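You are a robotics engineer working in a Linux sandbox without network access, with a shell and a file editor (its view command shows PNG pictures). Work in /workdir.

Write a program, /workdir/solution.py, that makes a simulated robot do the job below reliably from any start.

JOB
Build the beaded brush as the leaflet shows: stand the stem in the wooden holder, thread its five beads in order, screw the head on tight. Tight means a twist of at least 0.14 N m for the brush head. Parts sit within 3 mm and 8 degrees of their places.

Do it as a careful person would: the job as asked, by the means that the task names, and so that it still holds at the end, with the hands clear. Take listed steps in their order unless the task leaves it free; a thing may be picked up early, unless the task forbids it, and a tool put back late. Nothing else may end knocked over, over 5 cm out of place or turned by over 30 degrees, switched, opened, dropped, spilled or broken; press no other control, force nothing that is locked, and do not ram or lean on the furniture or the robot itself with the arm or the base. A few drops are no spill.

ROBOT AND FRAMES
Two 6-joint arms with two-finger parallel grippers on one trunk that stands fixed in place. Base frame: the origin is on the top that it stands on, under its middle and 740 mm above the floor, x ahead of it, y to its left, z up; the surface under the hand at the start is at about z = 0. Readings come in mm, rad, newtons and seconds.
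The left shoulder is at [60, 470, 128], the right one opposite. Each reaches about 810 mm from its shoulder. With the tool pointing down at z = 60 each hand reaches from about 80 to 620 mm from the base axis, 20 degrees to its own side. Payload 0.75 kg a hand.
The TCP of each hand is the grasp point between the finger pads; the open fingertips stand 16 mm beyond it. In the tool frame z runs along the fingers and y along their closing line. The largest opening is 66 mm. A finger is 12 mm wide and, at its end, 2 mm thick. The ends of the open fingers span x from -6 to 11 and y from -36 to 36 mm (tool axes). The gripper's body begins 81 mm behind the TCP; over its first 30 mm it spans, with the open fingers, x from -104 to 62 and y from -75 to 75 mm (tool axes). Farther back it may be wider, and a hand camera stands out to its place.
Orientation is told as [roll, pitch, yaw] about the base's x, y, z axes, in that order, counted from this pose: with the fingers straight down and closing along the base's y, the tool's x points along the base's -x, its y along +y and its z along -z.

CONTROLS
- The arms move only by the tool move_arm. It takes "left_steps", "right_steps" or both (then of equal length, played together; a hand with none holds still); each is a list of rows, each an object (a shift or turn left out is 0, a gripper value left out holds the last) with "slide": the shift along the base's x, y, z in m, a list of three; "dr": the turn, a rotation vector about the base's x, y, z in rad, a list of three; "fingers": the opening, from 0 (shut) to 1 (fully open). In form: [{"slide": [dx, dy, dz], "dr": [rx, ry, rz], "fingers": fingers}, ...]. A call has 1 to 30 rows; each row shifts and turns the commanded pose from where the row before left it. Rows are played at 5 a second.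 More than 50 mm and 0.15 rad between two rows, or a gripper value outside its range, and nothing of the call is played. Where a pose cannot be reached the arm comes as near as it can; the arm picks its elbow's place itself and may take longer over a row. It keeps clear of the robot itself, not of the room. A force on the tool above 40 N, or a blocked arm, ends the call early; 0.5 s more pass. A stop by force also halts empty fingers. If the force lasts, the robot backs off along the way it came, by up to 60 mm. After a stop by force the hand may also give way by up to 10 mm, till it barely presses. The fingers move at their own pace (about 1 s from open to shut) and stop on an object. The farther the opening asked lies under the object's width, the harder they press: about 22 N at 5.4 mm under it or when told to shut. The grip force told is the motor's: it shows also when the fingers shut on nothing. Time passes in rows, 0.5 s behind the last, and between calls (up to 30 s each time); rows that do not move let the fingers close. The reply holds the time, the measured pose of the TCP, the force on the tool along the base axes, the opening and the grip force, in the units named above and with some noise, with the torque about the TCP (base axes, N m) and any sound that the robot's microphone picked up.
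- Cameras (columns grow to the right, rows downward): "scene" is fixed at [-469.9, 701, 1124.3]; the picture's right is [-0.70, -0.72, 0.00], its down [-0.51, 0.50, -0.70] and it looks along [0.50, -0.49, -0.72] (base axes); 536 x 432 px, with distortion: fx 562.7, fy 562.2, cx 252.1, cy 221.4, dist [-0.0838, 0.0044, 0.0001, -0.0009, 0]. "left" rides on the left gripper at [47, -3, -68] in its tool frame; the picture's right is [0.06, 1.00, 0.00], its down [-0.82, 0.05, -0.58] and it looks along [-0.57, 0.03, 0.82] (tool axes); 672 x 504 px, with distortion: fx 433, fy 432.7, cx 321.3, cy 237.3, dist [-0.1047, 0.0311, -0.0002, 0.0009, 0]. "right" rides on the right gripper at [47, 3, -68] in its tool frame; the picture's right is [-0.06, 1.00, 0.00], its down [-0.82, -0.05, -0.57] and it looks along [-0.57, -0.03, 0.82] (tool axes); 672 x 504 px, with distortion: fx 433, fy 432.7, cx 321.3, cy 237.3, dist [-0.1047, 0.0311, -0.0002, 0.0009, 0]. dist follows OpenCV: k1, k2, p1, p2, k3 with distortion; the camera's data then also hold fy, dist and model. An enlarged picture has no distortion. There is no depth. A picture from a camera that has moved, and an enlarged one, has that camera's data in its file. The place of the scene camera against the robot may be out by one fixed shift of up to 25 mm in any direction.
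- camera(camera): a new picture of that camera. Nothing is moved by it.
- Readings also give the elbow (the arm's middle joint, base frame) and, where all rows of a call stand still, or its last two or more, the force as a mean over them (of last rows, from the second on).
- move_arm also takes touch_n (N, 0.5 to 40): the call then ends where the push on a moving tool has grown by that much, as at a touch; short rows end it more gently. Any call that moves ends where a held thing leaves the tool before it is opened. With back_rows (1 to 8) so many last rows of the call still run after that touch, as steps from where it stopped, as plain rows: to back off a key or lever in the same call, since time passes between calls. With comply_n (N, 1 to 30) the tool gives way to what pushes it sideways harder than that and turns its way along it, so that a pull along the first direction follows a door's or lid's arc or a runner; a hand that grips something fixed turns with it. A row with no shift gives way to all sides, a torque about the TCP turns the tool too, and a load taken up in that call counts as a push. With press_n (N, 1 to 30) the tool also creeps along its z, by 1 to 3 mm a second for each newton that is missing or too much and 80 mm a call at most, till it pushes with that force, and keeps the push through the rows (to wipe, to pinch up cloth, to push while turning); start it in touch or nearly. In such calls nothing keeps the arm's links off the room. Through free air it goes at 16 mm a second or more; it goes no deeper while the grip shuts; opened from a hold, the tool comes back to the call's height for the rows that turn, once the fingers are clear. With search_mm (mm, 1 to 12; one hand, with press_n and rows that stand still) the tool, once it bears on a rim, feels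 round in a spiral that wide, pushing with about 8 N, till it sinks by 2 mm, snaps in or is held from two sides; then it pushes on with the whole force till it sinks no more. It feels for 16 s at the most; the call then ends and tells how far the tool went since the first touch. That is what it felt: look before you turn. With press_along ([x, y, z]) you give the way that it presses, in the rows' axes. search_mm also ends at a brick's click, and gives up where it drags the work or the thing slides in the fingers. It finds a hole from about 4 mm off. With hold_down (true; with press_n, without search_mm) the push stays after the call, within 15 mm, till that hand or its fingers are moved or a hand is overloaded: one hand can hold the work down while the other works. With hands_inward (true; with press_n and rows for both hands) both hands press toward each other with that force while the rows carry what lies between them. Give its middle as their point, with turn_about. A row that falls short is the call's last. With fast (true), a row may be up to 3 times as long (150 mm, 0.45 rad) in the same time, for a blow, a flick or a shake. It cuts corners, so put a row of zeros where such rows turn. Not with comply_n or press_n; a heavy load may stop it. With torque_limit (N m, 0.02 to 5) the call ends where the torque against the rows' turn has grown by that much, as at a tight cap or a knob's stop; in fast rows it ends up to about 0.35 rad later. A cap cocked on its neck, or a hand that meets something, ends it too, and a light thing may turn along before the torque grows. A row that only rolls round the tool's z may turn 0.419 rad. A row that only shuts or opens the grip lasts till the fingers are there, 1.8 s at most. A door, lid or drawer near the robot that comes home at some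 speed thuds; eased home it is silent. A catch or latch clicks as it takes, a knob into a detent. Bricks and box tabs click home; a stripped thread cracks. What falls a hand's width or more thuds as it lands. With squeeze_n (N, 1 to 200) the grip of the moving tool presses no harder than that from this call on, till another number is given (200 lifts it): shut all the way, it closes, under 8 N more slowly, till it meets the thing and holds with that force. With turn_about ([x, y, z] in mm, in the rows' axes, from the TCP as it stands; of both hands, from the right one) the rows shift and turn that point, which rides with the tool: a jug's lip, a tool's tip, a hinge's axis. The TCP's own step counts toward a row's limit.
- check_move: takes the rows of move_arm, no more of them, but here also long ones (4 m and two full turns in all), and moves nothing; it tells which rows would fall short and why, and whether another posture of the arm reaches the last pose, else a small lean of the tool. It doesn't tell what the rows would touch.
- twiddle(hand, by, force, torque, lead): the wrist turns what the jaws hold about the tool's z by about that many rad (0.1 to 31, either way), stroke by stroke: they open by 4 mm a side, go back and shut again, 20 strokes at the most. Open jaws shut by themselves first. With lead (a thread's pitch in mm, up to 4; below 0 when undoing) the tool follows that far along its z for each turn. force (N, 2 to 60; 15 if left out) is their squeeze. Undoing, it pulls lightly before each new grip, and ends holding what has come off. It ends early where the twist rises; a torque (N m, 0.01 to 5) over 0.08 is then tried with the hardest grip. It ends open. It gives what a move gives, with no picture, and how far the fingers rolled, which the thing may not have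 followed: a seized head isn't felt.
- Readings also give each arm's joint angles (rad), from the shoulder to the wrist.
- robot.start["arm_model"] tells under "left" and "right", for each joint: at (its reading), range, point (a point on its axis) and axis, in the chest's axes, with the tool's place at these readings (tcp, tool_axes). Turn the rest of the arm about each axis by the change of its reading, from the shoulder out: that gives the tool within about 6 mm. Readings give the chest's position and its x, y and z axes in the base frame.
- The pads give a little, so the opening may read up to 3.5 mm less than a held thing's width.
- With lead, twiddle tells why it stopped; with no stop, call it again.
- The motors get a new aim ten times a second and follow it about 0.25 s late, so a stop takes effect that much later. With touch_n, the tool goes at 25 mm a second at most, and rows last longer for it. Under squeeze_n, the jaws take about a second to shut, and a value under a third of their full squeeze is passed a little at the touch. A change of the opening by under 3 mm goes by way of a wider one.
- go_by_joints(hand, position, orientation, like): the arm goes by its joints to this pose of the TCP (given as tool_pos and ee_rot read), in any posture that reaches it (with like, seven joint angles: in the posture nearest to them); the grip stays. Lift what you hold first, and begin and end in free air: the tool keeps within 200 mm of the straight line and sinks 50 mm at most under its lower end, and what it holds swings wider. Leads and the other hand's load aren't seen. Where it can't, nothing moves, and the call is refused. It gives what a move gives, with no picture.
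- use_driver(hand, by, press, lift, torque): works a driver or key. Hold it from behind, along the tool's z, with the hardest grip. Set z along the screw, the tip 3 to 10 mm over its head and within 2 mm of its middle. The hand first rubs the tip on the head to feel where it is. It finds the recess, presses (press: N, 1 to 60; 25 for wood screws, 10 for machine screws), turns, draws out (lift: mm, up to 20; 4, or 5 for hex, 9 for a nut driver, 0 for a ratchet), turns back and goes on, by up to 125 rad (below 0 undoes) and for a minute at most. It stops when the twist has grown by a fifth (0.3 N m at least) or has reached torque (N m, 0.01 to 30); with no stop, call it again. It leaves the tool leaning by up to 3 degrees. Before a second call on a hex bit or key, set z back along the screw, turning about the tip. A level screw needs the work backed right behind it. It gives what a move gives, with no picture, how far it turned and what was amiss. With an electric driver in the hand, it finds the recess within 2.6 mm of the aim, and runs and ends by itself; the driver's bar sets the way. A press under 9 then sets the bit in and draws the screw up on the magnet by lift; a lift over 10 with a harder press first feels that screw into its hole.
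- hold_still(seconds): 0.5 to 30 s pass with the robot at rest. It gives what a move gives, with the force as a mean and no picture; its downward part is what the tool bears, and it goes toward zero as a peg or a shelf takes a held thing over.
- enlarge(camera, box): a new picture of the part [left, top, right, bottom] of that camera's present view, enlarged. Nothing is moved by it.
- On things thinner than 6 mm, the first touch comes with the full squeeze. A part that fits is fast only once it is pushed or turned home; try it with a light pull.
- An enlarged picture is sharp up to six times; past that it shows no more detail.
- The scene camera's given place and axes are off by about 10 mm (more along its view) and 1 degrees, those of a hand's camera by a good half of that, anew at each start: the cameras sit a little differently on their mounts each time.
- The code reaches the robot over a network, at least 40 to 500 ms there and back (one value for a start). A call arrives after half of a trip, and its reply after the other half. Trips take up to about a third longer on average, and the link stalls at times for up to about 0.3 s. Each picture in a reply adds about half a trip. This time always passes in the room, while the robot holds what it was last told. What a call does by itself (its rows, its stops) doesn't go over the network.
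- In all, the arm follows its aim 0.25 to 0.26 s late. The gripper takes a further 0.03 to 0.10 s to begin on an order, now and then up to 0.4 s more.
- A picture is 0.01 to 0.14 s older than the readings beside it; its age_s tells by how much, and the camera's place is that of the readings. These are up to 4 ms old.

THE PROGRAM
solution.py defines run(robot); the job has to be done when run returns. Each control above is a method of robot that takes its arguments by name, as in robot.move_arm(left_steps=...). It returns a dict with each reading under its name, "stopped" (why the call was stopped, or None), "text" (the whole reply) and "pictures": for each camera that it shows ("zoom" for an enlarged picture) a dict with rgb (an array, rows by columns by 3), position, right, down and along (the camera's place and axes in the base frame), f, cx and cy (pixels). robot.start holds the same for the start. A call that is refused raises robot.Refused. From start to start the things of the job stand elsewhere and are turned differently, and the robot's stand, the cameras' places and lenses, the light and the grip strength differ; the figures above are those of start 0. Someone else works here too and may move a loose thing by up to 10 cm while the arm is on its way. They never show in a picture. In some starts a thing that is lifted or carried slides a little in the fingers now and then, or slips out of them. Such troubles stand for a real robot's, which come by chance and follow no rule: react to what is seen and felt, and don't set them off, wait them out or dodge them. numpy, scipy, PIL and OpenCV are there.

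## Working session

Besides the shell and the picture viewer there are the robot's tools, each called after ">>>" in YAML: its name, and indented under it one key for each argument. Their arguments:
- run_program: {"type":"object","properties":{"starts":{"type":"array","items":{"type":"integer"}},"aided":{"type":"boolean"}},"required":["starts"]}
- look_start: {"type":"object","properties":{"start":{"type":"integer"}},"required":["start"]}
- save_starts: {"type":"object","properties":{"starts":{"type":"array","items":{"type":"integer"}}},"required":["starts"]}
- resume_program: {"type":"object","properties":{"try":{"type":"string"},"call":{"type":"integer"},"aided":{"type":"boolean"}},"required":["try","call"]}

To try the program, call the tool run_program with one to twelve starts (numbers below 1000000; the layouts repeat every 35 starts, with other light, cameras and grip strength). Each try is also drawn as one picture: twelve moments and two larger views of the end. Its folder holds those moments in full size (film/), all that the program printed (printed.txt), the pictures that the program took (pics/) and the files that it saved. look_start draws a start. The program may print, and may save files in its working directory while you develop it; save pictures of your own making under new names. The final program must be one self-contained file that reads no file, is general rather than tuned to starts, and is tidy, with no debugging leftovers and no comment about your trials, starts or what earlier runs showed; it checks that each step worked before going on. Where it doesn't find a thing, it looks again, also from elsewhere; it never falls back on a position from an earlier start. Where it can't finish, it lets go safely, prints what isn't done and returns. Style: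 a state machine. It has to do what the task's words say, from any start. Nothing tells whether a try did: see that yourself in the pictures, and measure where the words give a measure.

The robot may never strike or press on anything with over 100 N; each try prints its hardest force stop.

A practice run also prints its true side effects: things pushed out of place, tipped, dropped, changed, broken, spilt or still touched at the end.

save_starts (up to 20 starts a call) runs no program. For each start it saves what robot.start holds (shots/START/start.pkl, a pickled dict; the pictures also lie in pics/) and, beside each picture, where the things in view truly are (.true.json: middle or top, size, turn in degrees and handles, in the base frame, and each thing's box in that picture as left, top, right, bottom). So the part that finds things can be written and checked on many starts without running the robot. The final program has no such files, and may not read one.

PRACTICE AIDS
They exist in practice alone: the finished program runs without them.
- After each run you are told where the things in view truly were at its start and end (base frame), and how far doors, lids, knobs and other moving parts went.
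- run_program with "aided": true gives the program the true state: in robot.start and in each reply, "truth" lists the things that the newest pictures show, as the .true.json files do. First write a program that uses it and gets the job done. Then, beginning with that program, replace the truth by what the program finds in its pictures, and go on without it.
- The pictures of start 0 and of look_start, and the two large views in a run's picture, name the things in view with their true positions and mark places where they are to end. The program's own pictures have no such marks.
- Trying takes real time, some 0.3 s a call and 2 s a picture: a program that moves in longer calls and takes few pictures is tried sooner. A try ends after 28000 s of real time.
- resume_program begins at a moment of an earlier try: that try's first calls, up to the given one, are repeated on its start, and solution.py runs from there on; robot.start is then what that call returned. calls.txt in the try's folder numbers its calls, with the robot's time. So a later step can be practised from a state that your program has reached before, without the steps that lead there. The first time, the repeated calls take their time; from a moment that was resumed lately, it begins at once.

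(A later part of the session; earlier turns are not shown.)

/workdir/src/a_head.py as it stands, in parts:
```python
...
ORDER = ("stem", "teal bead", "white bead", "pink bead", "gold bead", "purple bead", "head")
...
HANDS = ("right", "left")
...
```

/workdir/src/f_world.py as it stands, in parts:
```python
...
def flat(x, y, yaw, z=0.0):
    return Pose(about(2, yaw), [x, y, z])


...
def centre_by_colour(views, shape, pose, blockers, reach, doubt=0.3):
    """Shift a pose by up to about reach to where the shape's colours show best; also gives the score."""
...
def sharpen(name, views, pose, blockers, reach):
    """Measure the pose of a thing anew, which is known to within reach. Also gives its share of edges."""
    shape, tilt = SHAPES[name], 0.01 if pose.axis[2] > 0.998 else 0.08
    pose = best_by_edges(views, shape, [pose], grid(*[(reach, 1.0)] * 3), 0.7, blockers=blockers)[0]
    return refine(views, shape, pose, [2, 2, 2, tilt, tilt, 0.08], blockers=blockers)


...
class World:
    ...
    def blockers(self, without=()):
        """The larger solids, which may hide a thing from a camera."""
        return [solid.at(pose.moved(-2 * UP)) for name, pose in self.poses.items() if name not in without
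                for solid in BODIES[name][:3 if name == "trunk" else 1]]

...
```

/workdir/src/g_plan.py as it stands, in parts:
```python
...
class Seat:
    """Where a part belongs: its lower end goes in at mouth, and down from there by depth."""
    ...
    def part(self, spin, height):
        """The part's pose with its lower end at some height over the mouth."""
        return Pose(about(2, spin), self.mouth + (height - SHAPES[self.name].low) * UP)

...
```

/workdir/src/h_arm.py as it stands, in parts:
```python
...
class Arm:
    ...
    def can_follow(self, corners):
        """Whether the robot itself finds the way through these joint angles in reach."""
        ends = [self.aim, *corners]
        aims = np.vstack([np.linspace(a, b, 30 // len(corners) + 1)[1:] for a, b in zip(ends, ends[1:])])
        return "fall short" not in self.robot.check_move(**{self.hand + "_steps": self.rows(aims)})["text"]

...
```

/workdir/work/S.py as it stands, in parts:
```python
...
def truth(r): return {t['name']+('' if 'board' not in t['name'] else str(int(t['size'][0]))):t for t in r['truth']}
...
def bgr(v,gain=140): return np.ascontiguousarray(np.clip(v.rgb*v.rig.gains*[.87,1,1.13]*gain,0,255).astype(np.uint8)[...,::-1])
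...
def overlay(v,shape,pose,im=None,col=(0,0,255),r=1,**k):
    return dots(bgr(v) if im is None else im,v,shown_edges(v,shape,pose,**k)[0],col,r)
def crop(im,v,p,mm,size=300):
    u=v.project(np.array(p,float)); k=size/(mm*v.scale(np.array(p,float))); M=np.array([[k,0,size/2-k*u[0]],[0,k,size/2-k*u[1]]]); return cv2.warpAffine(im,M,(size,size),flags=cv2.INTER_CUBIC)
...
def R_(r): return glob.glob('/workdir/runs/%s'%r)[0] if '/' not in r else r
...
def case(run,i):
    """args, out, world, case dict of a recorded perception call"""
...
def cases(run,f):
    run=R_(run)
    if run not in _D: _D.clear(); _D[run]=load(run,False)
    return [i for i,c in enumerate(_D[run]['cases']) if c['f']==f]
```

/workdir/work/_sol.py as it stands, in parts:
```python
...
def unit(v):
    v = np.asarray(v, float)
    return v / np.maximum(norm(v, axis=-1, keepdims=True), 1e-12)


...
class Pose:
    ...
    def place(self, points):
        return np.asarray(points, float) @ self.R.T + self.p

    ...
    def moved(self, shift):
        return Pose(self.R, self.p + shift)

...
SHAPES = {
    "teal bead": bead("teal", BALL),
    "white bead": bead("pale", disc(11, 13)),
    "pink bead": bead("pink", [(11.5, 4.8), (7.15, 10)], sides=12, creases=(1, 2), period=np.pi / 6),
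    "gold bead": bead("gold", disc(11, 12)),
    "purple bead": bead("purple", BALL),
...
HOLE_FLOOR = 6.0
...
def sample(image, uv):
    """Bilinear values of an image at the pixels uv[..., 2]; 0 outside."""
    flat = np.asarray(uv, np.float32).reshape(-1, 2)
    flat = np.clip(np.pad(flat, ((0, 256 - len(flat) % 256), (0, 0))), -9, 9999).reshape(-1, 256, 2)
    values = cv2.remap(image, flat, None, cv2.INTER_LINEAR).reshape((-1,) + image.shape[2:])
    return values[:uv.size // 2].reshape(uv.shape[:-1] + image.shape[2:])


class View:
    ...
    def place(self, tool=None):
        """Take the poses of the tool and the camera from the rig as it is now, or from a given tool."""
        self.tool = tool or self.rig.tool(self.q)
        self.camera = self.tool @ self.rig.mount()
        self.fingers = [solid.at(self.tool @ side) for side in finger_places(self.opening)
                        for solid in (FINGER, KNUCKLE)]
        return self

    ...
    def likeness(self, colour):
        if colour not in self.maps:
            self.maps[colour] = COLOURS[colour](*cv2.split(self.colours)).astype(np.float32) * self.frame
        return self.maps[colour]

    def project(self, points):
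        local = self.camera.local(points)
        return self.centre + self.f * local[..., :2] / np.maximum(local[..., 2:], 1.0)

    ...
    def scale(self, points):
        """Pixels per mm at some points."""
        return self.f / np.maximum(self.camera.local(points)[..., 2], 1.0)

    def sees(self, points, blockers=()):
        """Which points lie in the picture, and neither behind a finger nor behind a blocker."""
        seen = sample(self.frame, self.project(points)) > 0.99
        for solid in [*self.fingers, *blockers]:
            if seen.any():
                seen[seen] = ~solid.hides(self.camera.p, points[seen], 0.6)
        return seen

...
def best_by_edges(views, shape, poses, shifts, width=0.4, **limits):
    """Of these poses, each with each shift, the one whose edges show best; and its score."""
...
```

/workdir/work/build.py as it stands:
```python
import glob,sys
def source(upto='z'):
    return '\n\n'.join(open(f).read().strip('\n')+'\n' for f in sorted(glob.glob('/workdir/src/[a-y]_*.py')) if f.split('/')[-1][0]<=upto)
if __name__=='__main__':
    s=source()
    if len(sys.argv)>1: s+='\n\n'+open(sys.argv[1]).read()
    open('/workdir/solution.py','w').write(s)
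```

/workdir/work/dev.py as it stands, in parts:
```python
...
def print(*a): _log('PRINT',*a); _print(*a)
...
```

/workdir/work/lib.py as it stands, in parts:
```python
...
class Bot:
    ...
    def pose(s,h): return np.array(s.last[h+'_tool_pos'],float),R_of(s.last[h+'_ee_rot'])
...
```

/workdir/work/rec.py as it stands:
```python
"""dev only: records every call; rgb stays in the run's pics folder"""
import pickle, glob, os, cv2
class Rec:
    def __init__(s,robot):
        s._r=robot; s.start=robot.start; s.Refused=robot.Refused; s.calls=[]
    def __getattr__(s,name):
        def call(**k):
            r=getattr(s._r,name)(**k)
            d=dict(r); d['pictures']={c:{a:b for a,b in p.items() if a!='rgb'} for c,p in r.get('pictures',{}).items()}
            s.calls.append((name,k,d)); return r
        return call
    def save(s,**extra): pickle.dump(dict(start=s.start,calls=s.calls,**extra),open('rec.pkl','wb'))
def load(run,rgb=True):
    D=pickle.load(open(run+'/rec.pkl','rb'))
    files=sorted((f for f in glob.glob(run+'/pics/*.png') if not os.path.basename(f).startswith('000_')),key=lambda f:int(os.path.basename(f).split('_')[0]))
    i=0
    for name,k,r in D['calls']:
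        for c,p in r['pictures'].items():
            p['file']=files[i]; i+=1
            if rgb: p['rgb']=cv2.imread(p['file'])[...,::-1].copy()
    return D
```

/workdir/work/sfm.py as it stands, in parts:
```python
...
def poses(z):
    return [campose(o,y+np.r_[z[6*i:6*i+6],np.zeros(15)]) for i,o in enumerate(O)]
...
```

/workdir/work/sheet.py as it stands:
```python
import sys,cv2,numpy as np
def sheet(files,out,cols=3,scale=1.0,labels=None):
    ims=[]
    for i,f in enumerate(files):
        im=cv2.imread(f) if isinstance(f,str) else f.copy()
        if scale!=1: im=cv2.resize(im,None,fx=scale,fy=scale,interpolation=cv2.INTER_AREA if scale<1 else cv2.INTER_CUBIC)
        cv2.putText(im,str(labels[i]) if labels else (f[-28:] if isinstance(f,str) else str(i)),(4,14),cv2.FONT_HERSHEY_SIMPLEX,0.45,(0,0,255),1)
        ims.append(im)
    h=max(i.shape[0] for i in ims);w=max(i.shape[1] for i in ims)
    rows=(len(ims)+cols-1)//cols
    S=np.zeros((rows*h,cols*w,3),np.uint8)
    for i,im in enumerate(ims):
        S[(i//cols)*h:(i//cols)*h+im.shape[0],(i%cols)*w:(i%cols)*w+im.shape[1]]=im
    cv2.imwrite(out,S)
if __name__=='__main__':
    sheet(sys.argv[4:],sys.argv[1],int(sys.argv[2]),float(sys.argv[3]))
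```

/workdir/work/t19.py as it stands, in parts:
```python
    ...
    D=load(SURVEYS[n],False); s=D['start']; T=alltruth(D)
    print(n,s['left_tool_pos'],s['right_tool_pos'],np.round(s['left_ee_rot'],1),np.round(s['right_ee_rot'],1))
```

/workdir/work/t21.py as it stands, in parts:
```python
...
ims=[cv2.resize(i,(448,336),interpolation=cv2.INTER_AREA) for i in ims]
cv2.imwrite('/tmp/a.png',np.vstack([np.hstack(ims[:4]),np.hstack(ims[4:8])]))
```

```bash
cd /workdir/work; export OMP_NUM_THREADS=1 OPENBLAS_NUM_THREADS=1; head -20 ../runs/020_start2/log.txt | cut -c1-200; cat > t22.py <<'E'
from S import *
D=load(R_('020_start2'),False)
for i in list(range(100,113))+list(range(126,135)):
    n,k,r=D['calls'][i]
    print(i,n,r.get('left_force'),r.get('left_tool_pos'),r.get('left_gripper_width'),r['text'][:300].replace('\n',' ') if n=='check_move' or r.get('stopped') else '')
for c in D['cases'][:1]:
    for h in HANDS: print(h,np.degrees(c['rigs'][h][0][:6]),c['rigs'][h][0][6:9],np.degrees(c['rigs'][h][0][9:]))
ims=[]
for i in (10,12):
    a,o,w,c=case('020_start2',i)
    for v in a[1]: ims.append(overlay(v,SHAPES[a[0]],o[0],r=1.5))
sheet(ims,'/tmp/a.png',2,0.8)
E
python3 t22.py
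```

```text
BEGIN [stem right] call 0 t 0
CALIBRATE [stem left] call 4 t 0
    take_stock #0 missing []
FIND_HOLDER [stem left] call 38 t 9
    locate #1 holder [233.5 -50.5  12.8]
    study #2 holder [234.3 -49.9   7.7] tilt 0 yaw 90 share 0.51
INSPECT [stem right] call 50 t 10
    locate #3 stem [ 113.9 -167.3   22. ]
    study #4 stem [ 114.1 -168.3   19.8] tilt 0 yaw 5 share 0.43
    truth [110.0, -169.0, 68.0] tilt 0 yaw -115.0 open 66.0 twist 0.02 turned 0.0
PLAN [stem right] call 62 t 11
    grips #5 38 direct 38 left slant 0.50 open 39
APPROACH [stem left] call 69 t 11
    sharpen #6 stem d[ 0.9  0.1 -5.6] tilt 0 share 0.31
    colour_match #7 0.43
    truth [110.0, -169.0, 68.0] tilt 0 yaw -115.0 open 38.9 twist -0.03 turned 0.0
GRASP [stem left] call 79 t 11
    find_load #8 d[ 1.2  0.2 -2.1] turn [ 0.3 -1.4  1.5] share 0.55
CARRY [stem left] call 83 t 12
    find_load #9 d[ 0.1 -0.  -0.1] turn [-0.  -0.1 -0. ] share 0.47
100 move_arm [-2.5, 6.1, 10.3] [238.0, -44.2, 55.6] 16.8 
101 move_arm [-0.7, 1.3, 5.1] [238.2, -44.0, 48.5] 16.8 
102 move_arm [0.4, 2.3, 3.0] [238.2, -43.4, 44.2] 16.8 
103 move_arm [-0.3, 1.6, 8.6] [238.1, -43.8, 44.1] 16.8 
104 move_arm [-5.1, 18.6, 6.2] [238.2, -43.9, 44.0] 16.8 
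105 move_arm [-4.8, 16.1, 10.5] [238.2, -43.9, 44.0] 16.8 
106 move_arm [-5.6, 15.8, 13.8] [238.1, -44.2, 43.9] 16.8 
107 move_arm [-4.2, 15.4, 17.6] [238.2, -44.5, 43.9] 16.8 
108 move_arm [0.1, 3.2, -0.4] [239.6, -44.8, 40.8] 21.1 time_s: 124.4 left_tool_pos: [239.6, -44.8, 40.8] left_ee_rot: [0.038, -0.437, -1.124] left_force: [0.1, 3.2, -0.4] left_mean force: [-4.48, 12.81, 16.99] left_ft_torque: [-0.17, -0.09, -0.01] left_gripper_width: 21.1 left_finger_force: 0.1 left_joint angles: [1.272, 0.504, 0.0, 1.552, -0.164, 0.665
109 move_arm [4.3, -12.5, -3.4] [232.1, -35.2, 56.2] 20.9 
110 enlarge None None None 
111 move_arm [4.4, -12.6, -2.2] [228.4, -23.1, 91.4] 20.9 
112 enlarge None None None 
126 move_arm [3.7, -0.2, 1.8] [205.6, 468.7, 300.2] 20.9 
127 check_move None None None every row is in reach
128 move_arm [4.0, -0.7, 1.4] [205.4, 468.9, 300.3] 20.9 
129 camera None None None 
130 check_move None None None every row is in reach
131 move_arm [3.0, -0.9, 0.6] [205.3, 468.9, 300.3] 20.9 
132 camera None None None 
133 move_arm [2.3, -1.2, 1.7] [205.2, 468.9, 300.3] 20.9 
134 move_arm [2.9, -0.6, 1.4] [205.1, 468.9, 300.3] 20.9 
right [-0.36  0.27  0.05  1.11 -1.62 -0.47] [ 0.41 -1.17 -1.87] [-0.1  -0.18 -0.06]
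left [ 0.19  0.68  0.8   0.53 -3.51  3.29] [-0.4   1.17  4.26] [-0.37 -0.87 -0.1 ]
```

View /tmp/a.png

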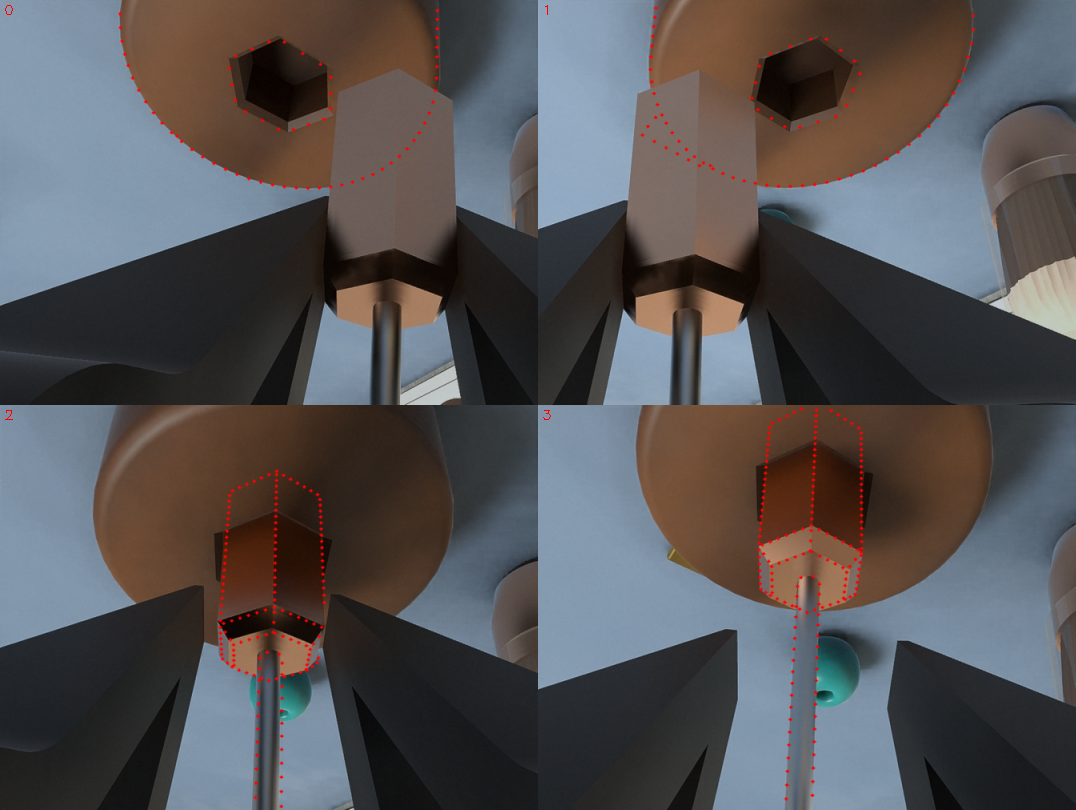

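```bash
cd /workdir/work; export OMP_NUM_THREADS=1 OPENBLAS_NUM_THREADS=1; cat > t23.py <<'E'
from S import *
def stats(name,views,pose,blockers):
    shape=SHAPES[name]
    sc=best_by_edges(views,shape,[pose],np.zeros((1,3)),0.5,blockers=blockers)[1]
    fit=w=0
    for view in views:
        for colour,skin in shape.skin.items():
            if colour=='steel': continue
            P=pose.place(skin[:,0]); f=((skin[:,1]@pose.R.T)*unit(view.camera.p-P)).sum(1); f=f*(f>0.25)*view.sees(P,blockers)
            fit+=(f*sample(view.likeness(colour),view.project(P))).sum(); w+=f.sum()
    return sc,fit/(w+1)
for run in ['020_start5','020_start15','020_start2','020_start1']:
    for i in cases(run,'sharpen'):
        a,o,w,c=case(run,i); name,views,exp,bl,reach=a
        s='%s %3d %-11s true %.2f %.2f %.2f'%(run[4:],i,name,o[1],*stats(name,views,o[0],bl))
        if name=='holder': print(s); continue
        if exp.p[2]>27 and name!='head' and abs(exp.p[0]-230)<10 and abs(exp.p[1]-w.poses['holder'].p[1])<10:
            nx=ORDER[ORDER.index(name)+1]; S_=Seat(nx,w.poses['holder']); e2=S_.part(0,-S_.depth); bl2=w.blockers([nx])
        else:
            nx=name; e2=exp.moved(34*views[0].camera.R[:,0]); bl2=bl
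        p2,sh=sharpen(nx,views,e2,bl2,reach)
        print(s,'| false %-11s %.2f %.2f %.2f'%(nx,sh,*stats(nx,views,p2,bl2)),p2.p-e2.p)
E
python3 t23.py
```

```text
start5  11 stem        true 0.18 0.31 0.69 | false stem        0.11 0.13 0.00 [ 8.08  7.45 -7.31]
start5  16 stem        true 0.18 0.31 0.71 | false stem        0.08 0.07 0.00 [-8.17  8.    3.61]
start5  21 stem        true 0.17 0.32 0.70 | false stem        0.08 0.07 0.00 [-8.24  7.26  2.1 ]
start5  26 stem        true 0.19 0.30 0.69 | false stem        0.09 0.08 0.00 [-8.12  7.07  3.45]
start5  31 stem        true 0.19 0.38 0.98 | false stem        0.08 0.09 0.00 [-6.12  8.36  7.49]
start5  36 stem        true 0.43 0.56 0.97 | false stem        0.08 0.09 0.00 [-5.9   8.04  7.19]
start5  40 holder      true 0.62 0.58 0.89
start5  42 stem        true 0.45 0.60 0.96 | false stem        0.15 0.21 0.03 [-0.64  0.43 -2.89]
start5  49 teal bead   true 0.50 0.69 0.98 | false teal bead   0.09 0.04 0.00 [7.85 5.13 5.22]
start5  55 teal bead   true 0.53 0.69 0.97 | false white bead  0.13 0.23 0.00 [-4.25 -5.85 -4.63]
start5  60 white bead  true 0.59 0.60 0.96 | false white bead  0.11 0.10 0.00 [5.17 7.04 8.17]
start5  66 white bead  true 0.43 0.58 0.95 | false pink bead   0.13 0.19 0.00 [-5.41 -5.32 -5.01]
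start5  71 pink bead   true 0.48 0.61 0.98 | false pink bead   0.10 0.13 0.00 [-6.82 -7.94 -0.05]
start5  77 pink bead   true 0.59 0.56 0.97 | false gold bead   0.17 0.29 0.00 [-1.32  2.89 -7.24]
start5  82 gold bead   true 0.49 0.74 0.98 | false gold bead   0.09 0.09 0.00 [ 7.7  -7.98 -7.82]
start5  88 gold bead   true 0.53 0.72 0.94 | false purple bead 0.16 0.36 0.00 [-0.6   4.19 -5.16]
start5  93 purple bead true 0.57 0.67 0.98 | false purple bead 0.13 0.10 0.00 [ 8.03 -8.5   8.46]
start5  99 purple bead true 0.47 0.69 0.95 | false head        0.19 0.28 0.00 [-5.13  1.07  2.66]
start5 104 head        true 0.46 0.53 0.78 | false head        0.15 0.17 0.00 [-3.03 -7.84  1.08]
start5 110 head        true 0.45 0.55 0.77 | false head        0.12 0.16 0.02 [-2.17  3.86 -3.1 ]
start5 112 head        true 0.44 0.52 0.98 | false head        0.11 0.13 0.01 [ 5.87 -4.23 -0.73]
start5 116 head        true 0.31 0.43 0.98 | false head        0.11 0.15 0.01 [ 5.74 -4.16 -3.21]
start5 120 head        true 0.39 0.48 0.98 | false head        0.09 0.11 0.01 [ 6.72 -4.08 -6.2 ]
start5 124 head        true 0.27 0.49 0.98 | false head        0.11 0.11 0.01 [ 6.68 -3.8  -6.58]
start5 128 head        true 0.41 0.49 0.98 | false head        0.14 0.14 0.00 [ 7.39 -4.24  1.81]
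start15   6 stem        true 0.35 0.55 0.48 | false stem        0.07 0.08 0.00 [ 5.54 -1.87  4.11]
start15  10 holder      true 0.43 0.50 0.93
start15  12 stem        true 0.41 0.56 0.94 | false teal bead   0.12 0.19 0.00 [ 0.69 -0.25 -5.91]
start2   6 stem        true 0.31 0.52 0.64 | false stem        0.07 0.06 0.00 [-3.27 -3.76  6.91]
start2  10 holder      true 0.30 0.44 0.91
start2  12 stem        true 0.31 0.54 0.90 | false stem        0.13 0.16 0.32 [-3.86  1.11  4.01]
start1   6 stem        true 0.52 0.54 0.61 | false stem        0.17 0.17 0.00 [-0.82 -6.56 -3.43]
start1  10 holder      true 0.40 0.49 0.92
start1  12 stem        true 0.39 0.60 0.88 | false teal bead   0.21 0.27 0.00 [-1.76 -3.39 -5.42]
```

```bash
cd /workdir/work; export OMP_NUM_THREADS=1 OPENBLAS_NUM_THREADS=1; grep -v "^    truth" ../runs/020_start5/log.txt | sed -n 2,62p | cut -c1-150 | grep -v "PLAN\|APPROACH\|grips\|colour_m"; cat > t24.py <<'E'
from S import *
ims=[]
for i in (9,11):
    a,o,w,c=case('020_start5',i)
    for v in a[1]:
        im=overlay(v,SHAPES[a[0]],o[0],r=1.,blockers=a[3]); ims.append(crop(im,v,o[0].p,100,400))
    print(a[1][0].truth['brush stem'])
sheet(ims,'/tmp/a.png',3)
E
python3 t24.py
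```

```text
CALIBRATE [stem left] call 4 t 0
    take_stock #0 missing []
FIND_HOLDER [stem left] call 38 t 8
    locate #1 holder [234.7 -51.6  10. ]
    study #2 holder [234.5 -51.3  10.4] tilt 0 yaw 90 share 0.47
INSPECT [stem right] call 50 t 9
    locate #3 stem [ 230.7 -110.8   34.4]
    study #4 stem [ 230.7 -108.5   37.5] tilt 91 yaw -176 share 0.19
    locate #5 stem None
SEARCH [stem right] call 72 t 11
PRINT stem: looking again
SURVEY [stem right] call 72 t 11
PRINT stem: no free way
RECOVER [stem left] call 106 t 12
INSPECT [stem left] call 108 t 12
    locate #6 stem [ 270.6 -220.4   22.4]
    study #7 stem [ 273.  -220.4   24.5] tilt 86 yaw -148 share 0.19
    locate #8 stem [ 261.8 -213.4   26.8]
    study #9 stem [ 263.8 -213.5   25.2] tilt 92 yaw -61 share 0.20
    sharpen #11 stem d[ 2.9  1.6 -7.1] tilt 91 share 0.18
INSPECT [stem right] call 139 t 16
    locate #13 stem [ 262.6 -213.5   26.7]
    study #14 stem [ 262.4 -215.9   27.9] tilt 94 yaw -96 share 0.23
    sharpen #16 stem d[ 4.2  3.8 -7.2] tilt 95 share 0.18
INSPECT [stem right] call 158 t 19
    locate #18 stem [ 262.4 -213.9   27.5]
    study #19 stem [ 262.4 -215.9   27.7] tilt 95 yaw -97 share 0.23
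    sharpen #21 stem d[ 4.   4.3 -5.7] tilt 95 share 0.17
INSPECT [stem right] call 177 t 23
    locate #23 stem [ 263.2 -213.9   27.3]
    study #24 stem [ 262.7 -216.1   27.7] tilt 95 yaw -96 share 0.24
    sharpen #26 stem d[ 3.9  4.  -8.1] tilt 95 share 0.19
INSPECT [stem right] call 196 t 26
    locate #28 stem [ 261.9 -213.3   26.5]
    study #29 stem [ 262.3 -215.5   27.4] tilt 96 yaw -92 share 0.25
    sharpen #31 stem d[ 0.5 -1.3 -0.3] tilt 99 share 0.19
SEARCH [stem right] call 215 t 29
PRINT stem: looking again
SURVEY [stem right] call 215 t 29
PRINT stem: no free way
RECOVER [stem left] call 249 t 29
{'name': 'brush stem', 'centre': [249.0, -173.0, 19.0], 'size': [18.0, 21.0, 124.0], 'yaw': 103.0, 'tilt': 106, 'foot_top_z': [-7.0, 44.0]}
{'name': 'brush stem', 'centre': [249.0, -173.0, 19.0], 'size': [18.0, 21.0, 124.0], 'yaw': 103.0, 'tilt': 106, 'foot_top_z': [-7.0, 44.0]}
```

View /tmp/a.png

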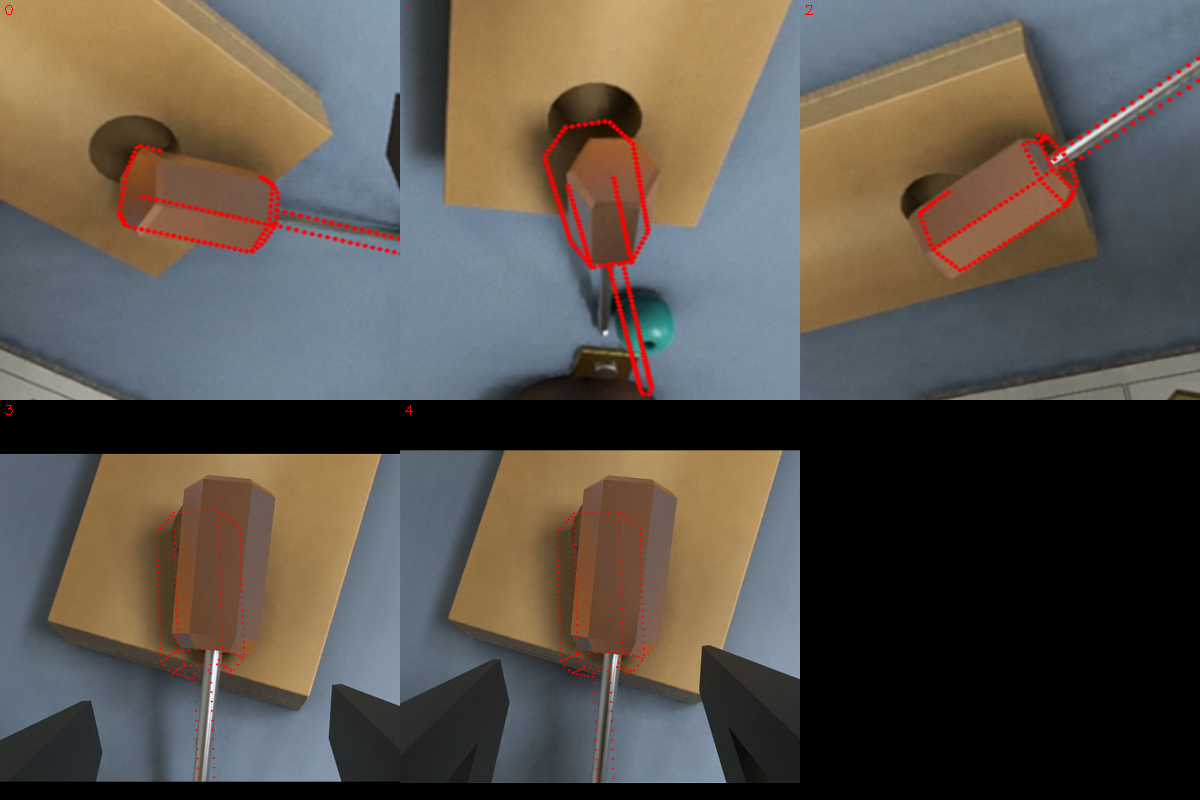

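```bash
cd /workdir/work; export OMP_NUM_THREADS=1 OPENBLAS_NUM_THREADS=1; cat > moves.py <<'E'
from S import *
def moves(run,upto=10**9,thr=3):
    D=load(R_(run),False); last=truth(D['start']); 
    for i,(n,k,r) in enumerate(D['calls'][:upto]):
        if n=='move_arm':
            pos=r; 
            s=[l for l in r['text'].split('\n') if 'sound' in l or 'heard' in l]
            if s: print(i,s)
        if r['pictures'] and 'truth' in r:
            for a,t in truth(r).items():
                if a in last and (norm(np.array(t['centre'])-last[a]['centre'])>thr or abs(t.get('tilt',0)-last[a].get('tilt',0))>8):
                    yield i,a,last[a],t,pos
                last[a]=t
if __name__=='__main__':
    for i,a,p,t,pos in moves(sys.argv[1],int(sys.argv[2])):
        print(i,'t %.0f'%pos['time_s'],a,p['centre'],p.get('tilt'),'->',t['centre'],t.get('tilt'),'R',np.round(pos['right_tool_pos']),'L',np.round(pos['left_tool_pos']))
E
python3 moves.py 020_start5 250; python3 - <<'E'
from S import *
D=load(R_('020_start5'),False)
for i,(n,k,r) in enumerate(D['calls'][:24]):
    if n=='move_arm': print(i,r['time_s'],r['right_tool_pos'],r['left_tool_pos'],set(r)-set(D['calls'][0][2]))
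    else: print(i,[t['centre'] for t in r['truth'] if 'stem' in t['name']])
E
```

```text
113 t 160 brush stem [268.0, -230.0, 68.0] 0 -> [250.0, -200.0, 61.0] 38 R [ 191. -158.  102.] L [215. 465. 292.]
116 t 163 brush stem [250.0, -200.0, 61.0] 38 -> [249.0, -173.0, 19.0] 106 R [ 251. -156.   93.] L [214. 465. 292.]
0 1.1 [300.2, -280.1, 287.2] [289.9, 11.2, 215.9] set()
1 3.3 [220.8, -467.9, 288.8] [289.8, 11.2, 215.8] set()
2 5.5 [219.8, -468.4, 287.9] [194.1, 203.8, 290.2] {"left joints allow a turn about the tool's z of"}
3 8.3 [219.4, -468.4, 287.6] [226.0, 469.2, 293.4] {"left joints allow a turn about the tool's z of"}
4 9.7 [173.9, -430.0, 272.1] [225.5, 470.4, 293.0] set()
5 [[268.0, -230.0, 68.0]]
6 11.7 [131.1, -352.3, 286.8] [225.2, 470.4, 292.8] set()
7 [[268.0, -230.0, 68.0]]
8 14.8 [122.1, -375.0, 270.5] [224.8, 470.4, 292.7] set()
9 [[268.0, -230.0, 68.0]]
10 17.4 [255.2, -330.5, 278.6] [224.5, 470.4, 292.6] set()
11 [[268.0, -230.0, 68.0]]
12 19.6 [290.6, -185.8, 292.4] [224.3, 470.4, 292.5] set()
13 [[268.0, -230.0, 68.0]]
14 22.9 [197.1, -168.7, 301.8] [223.9, 470.2, 292.4] set()
15 [[268.0, -230.0, 68.0]]
16 26.6 [130.4, -126.5, 268.8] [223.6, 470.1, 292.4] set()
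17 [[268.0, -230.0, 68.0]]
18 29.6 [249.8, -250.0, 280.2] [223.5, 470.1, 292.4] set()
19 [[268.0, -230.0, 68.0]]
20 32.6 [224.3, -470.1, 290.6] [223.4, 470.4, 292.5] set()
21 34.4 [223.8, -470.9, 290.4] [175.1, 431.8, 268.3] {"left joints allow a turn about the tool's z of"}
22 [[268.0, -230.0, 68.0]]
23 36.7 [223.5, -471.0, 290.2] [126.5, 352.9, 286.5] {"left joints allow a turn about the tool's z of"}
```

```bash
cd /workdir/work; export OMP_NUM_THREADS=1 OPENBLAS_NUM_THREADS=1; cat > t25.py <<'E'
from S import *
a,o,w,c=case('020_start5',0); views=a[1]
print({k:v.p for k,v in w.poses.items()})
name='stem'; shape=SHAPES[name]; bl=w.blockers([name,'head']); doubt=0.2+0.08*len(views)
P=[w.poses['stem']]+[w.poses["stem board"] @ flat(x, 0, 0, HOLE_FLOOR - shape.low) for x in (-30, 30)]
for p in P:
    q,s=centre_by_colour(views,shape,p,bl,4.,doubt); print(p.p,q.p,s)
ims=[]
for p in (P[0].p,np.array([272,-230,28.])):
    vs=sorted([v for v in views if v.sees(p[None])[0]],key=lambda v:-v.scale(p))[:6]
    for v in vs:
        im=bgr(v); ims.append(crop(im,v,p,110,200))
    for v in vs:
        ims.append(crop(cv2.cvtColor(np.uint8(255*v.likeness('brown')),8),v,p,110,200))
sheet(ims,'/tmp/a.png',6)
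E
python3 t25.py
```

```text
{'trunk': array([ 3.77,  0.83, 20.  ]), 'leaflet': array([480., -82.,   0.]), 'flat board': array([227., 159.,   0.]), 'stem board': array([ 271., -260.,    0.]), 'holder': array([234.74, -49.61,  12.  ]), 'head': array([ 171.9 , -331.36,   34.5 ]), 'stem': array([ 270.9 , -231.21,   24.  ]), 'pink bead': array([342.14, 113.25,  10.  ]), 'teal bead': array([ 229.29, -135.42,    9.  ]), 'purple bead': array([345.5 , -18.23,   9.  ]), 'orange bead': array([250.09, 209.39,  19.  ]), 'gold bead': array([322.4 , 175.04,   6.  ]), 'white bead': array([341.57,  53.4 ,   6.5 ]), 'black bead': array([200.4 , 185.11,  16.5 ])}
[ 270.9  -231.21   24.  ] [ 270.9  -231.21   24.  ] 0.5323250323389475
[ 271.9  -289.99   24.  ] [ 266.3  -295.59   18.4 ] 0.010000000000000004
[ 270.1  -230.01   24.  ] [ 270.9  -231.21   24.  ] 0.5323250323389475
```

View /tmp/a.png

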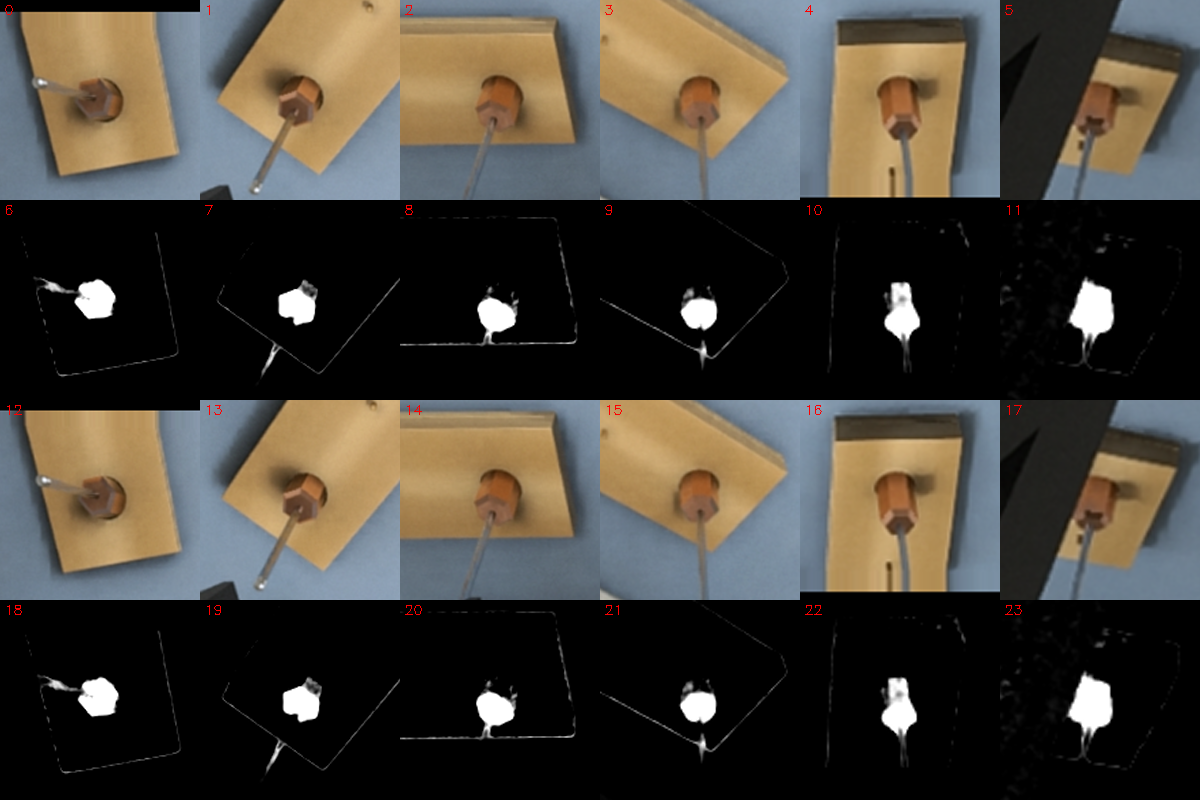

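```bash
cd /workdir/work; export OMP_NUM_THREADS=1 OPENBLAS_NUM_THREADS=1; cat > t25.py <<'E'
from S import *
a,o,w,c=case('020_start5',3); views=a[2]; w=a[0]
name='stem'; shape=SHAPES[name]; bl=w.blockers([name]); doubt=0.2+0.08*len(views)
P=[w.poses['stem'],o]
for p in P:
    q,s=centre_by_colour(views,shape,p,bl,4.,doubt); print(p.p,q.p,s)
ims=[]
for v in views: ims.append(overlay(v,shape,o,overlay(v,shape,P[0]),(0,255,0)))
for v in views: ims.append(cv2.cvtColor(np.uint8(255*v.likeness('brown')),8))
sheet(ims,'/tmp/a.png',3,0.6)
E
python3 t25.py
```

```text
[ 270.9  -231.21   24.  ] [ 270.9  -232.01   24.  ] 0.44910323340696046
[ 230.67 -110.84   34.45] [ 230.67 -110.84   34.45] 0.6259453061240291
```

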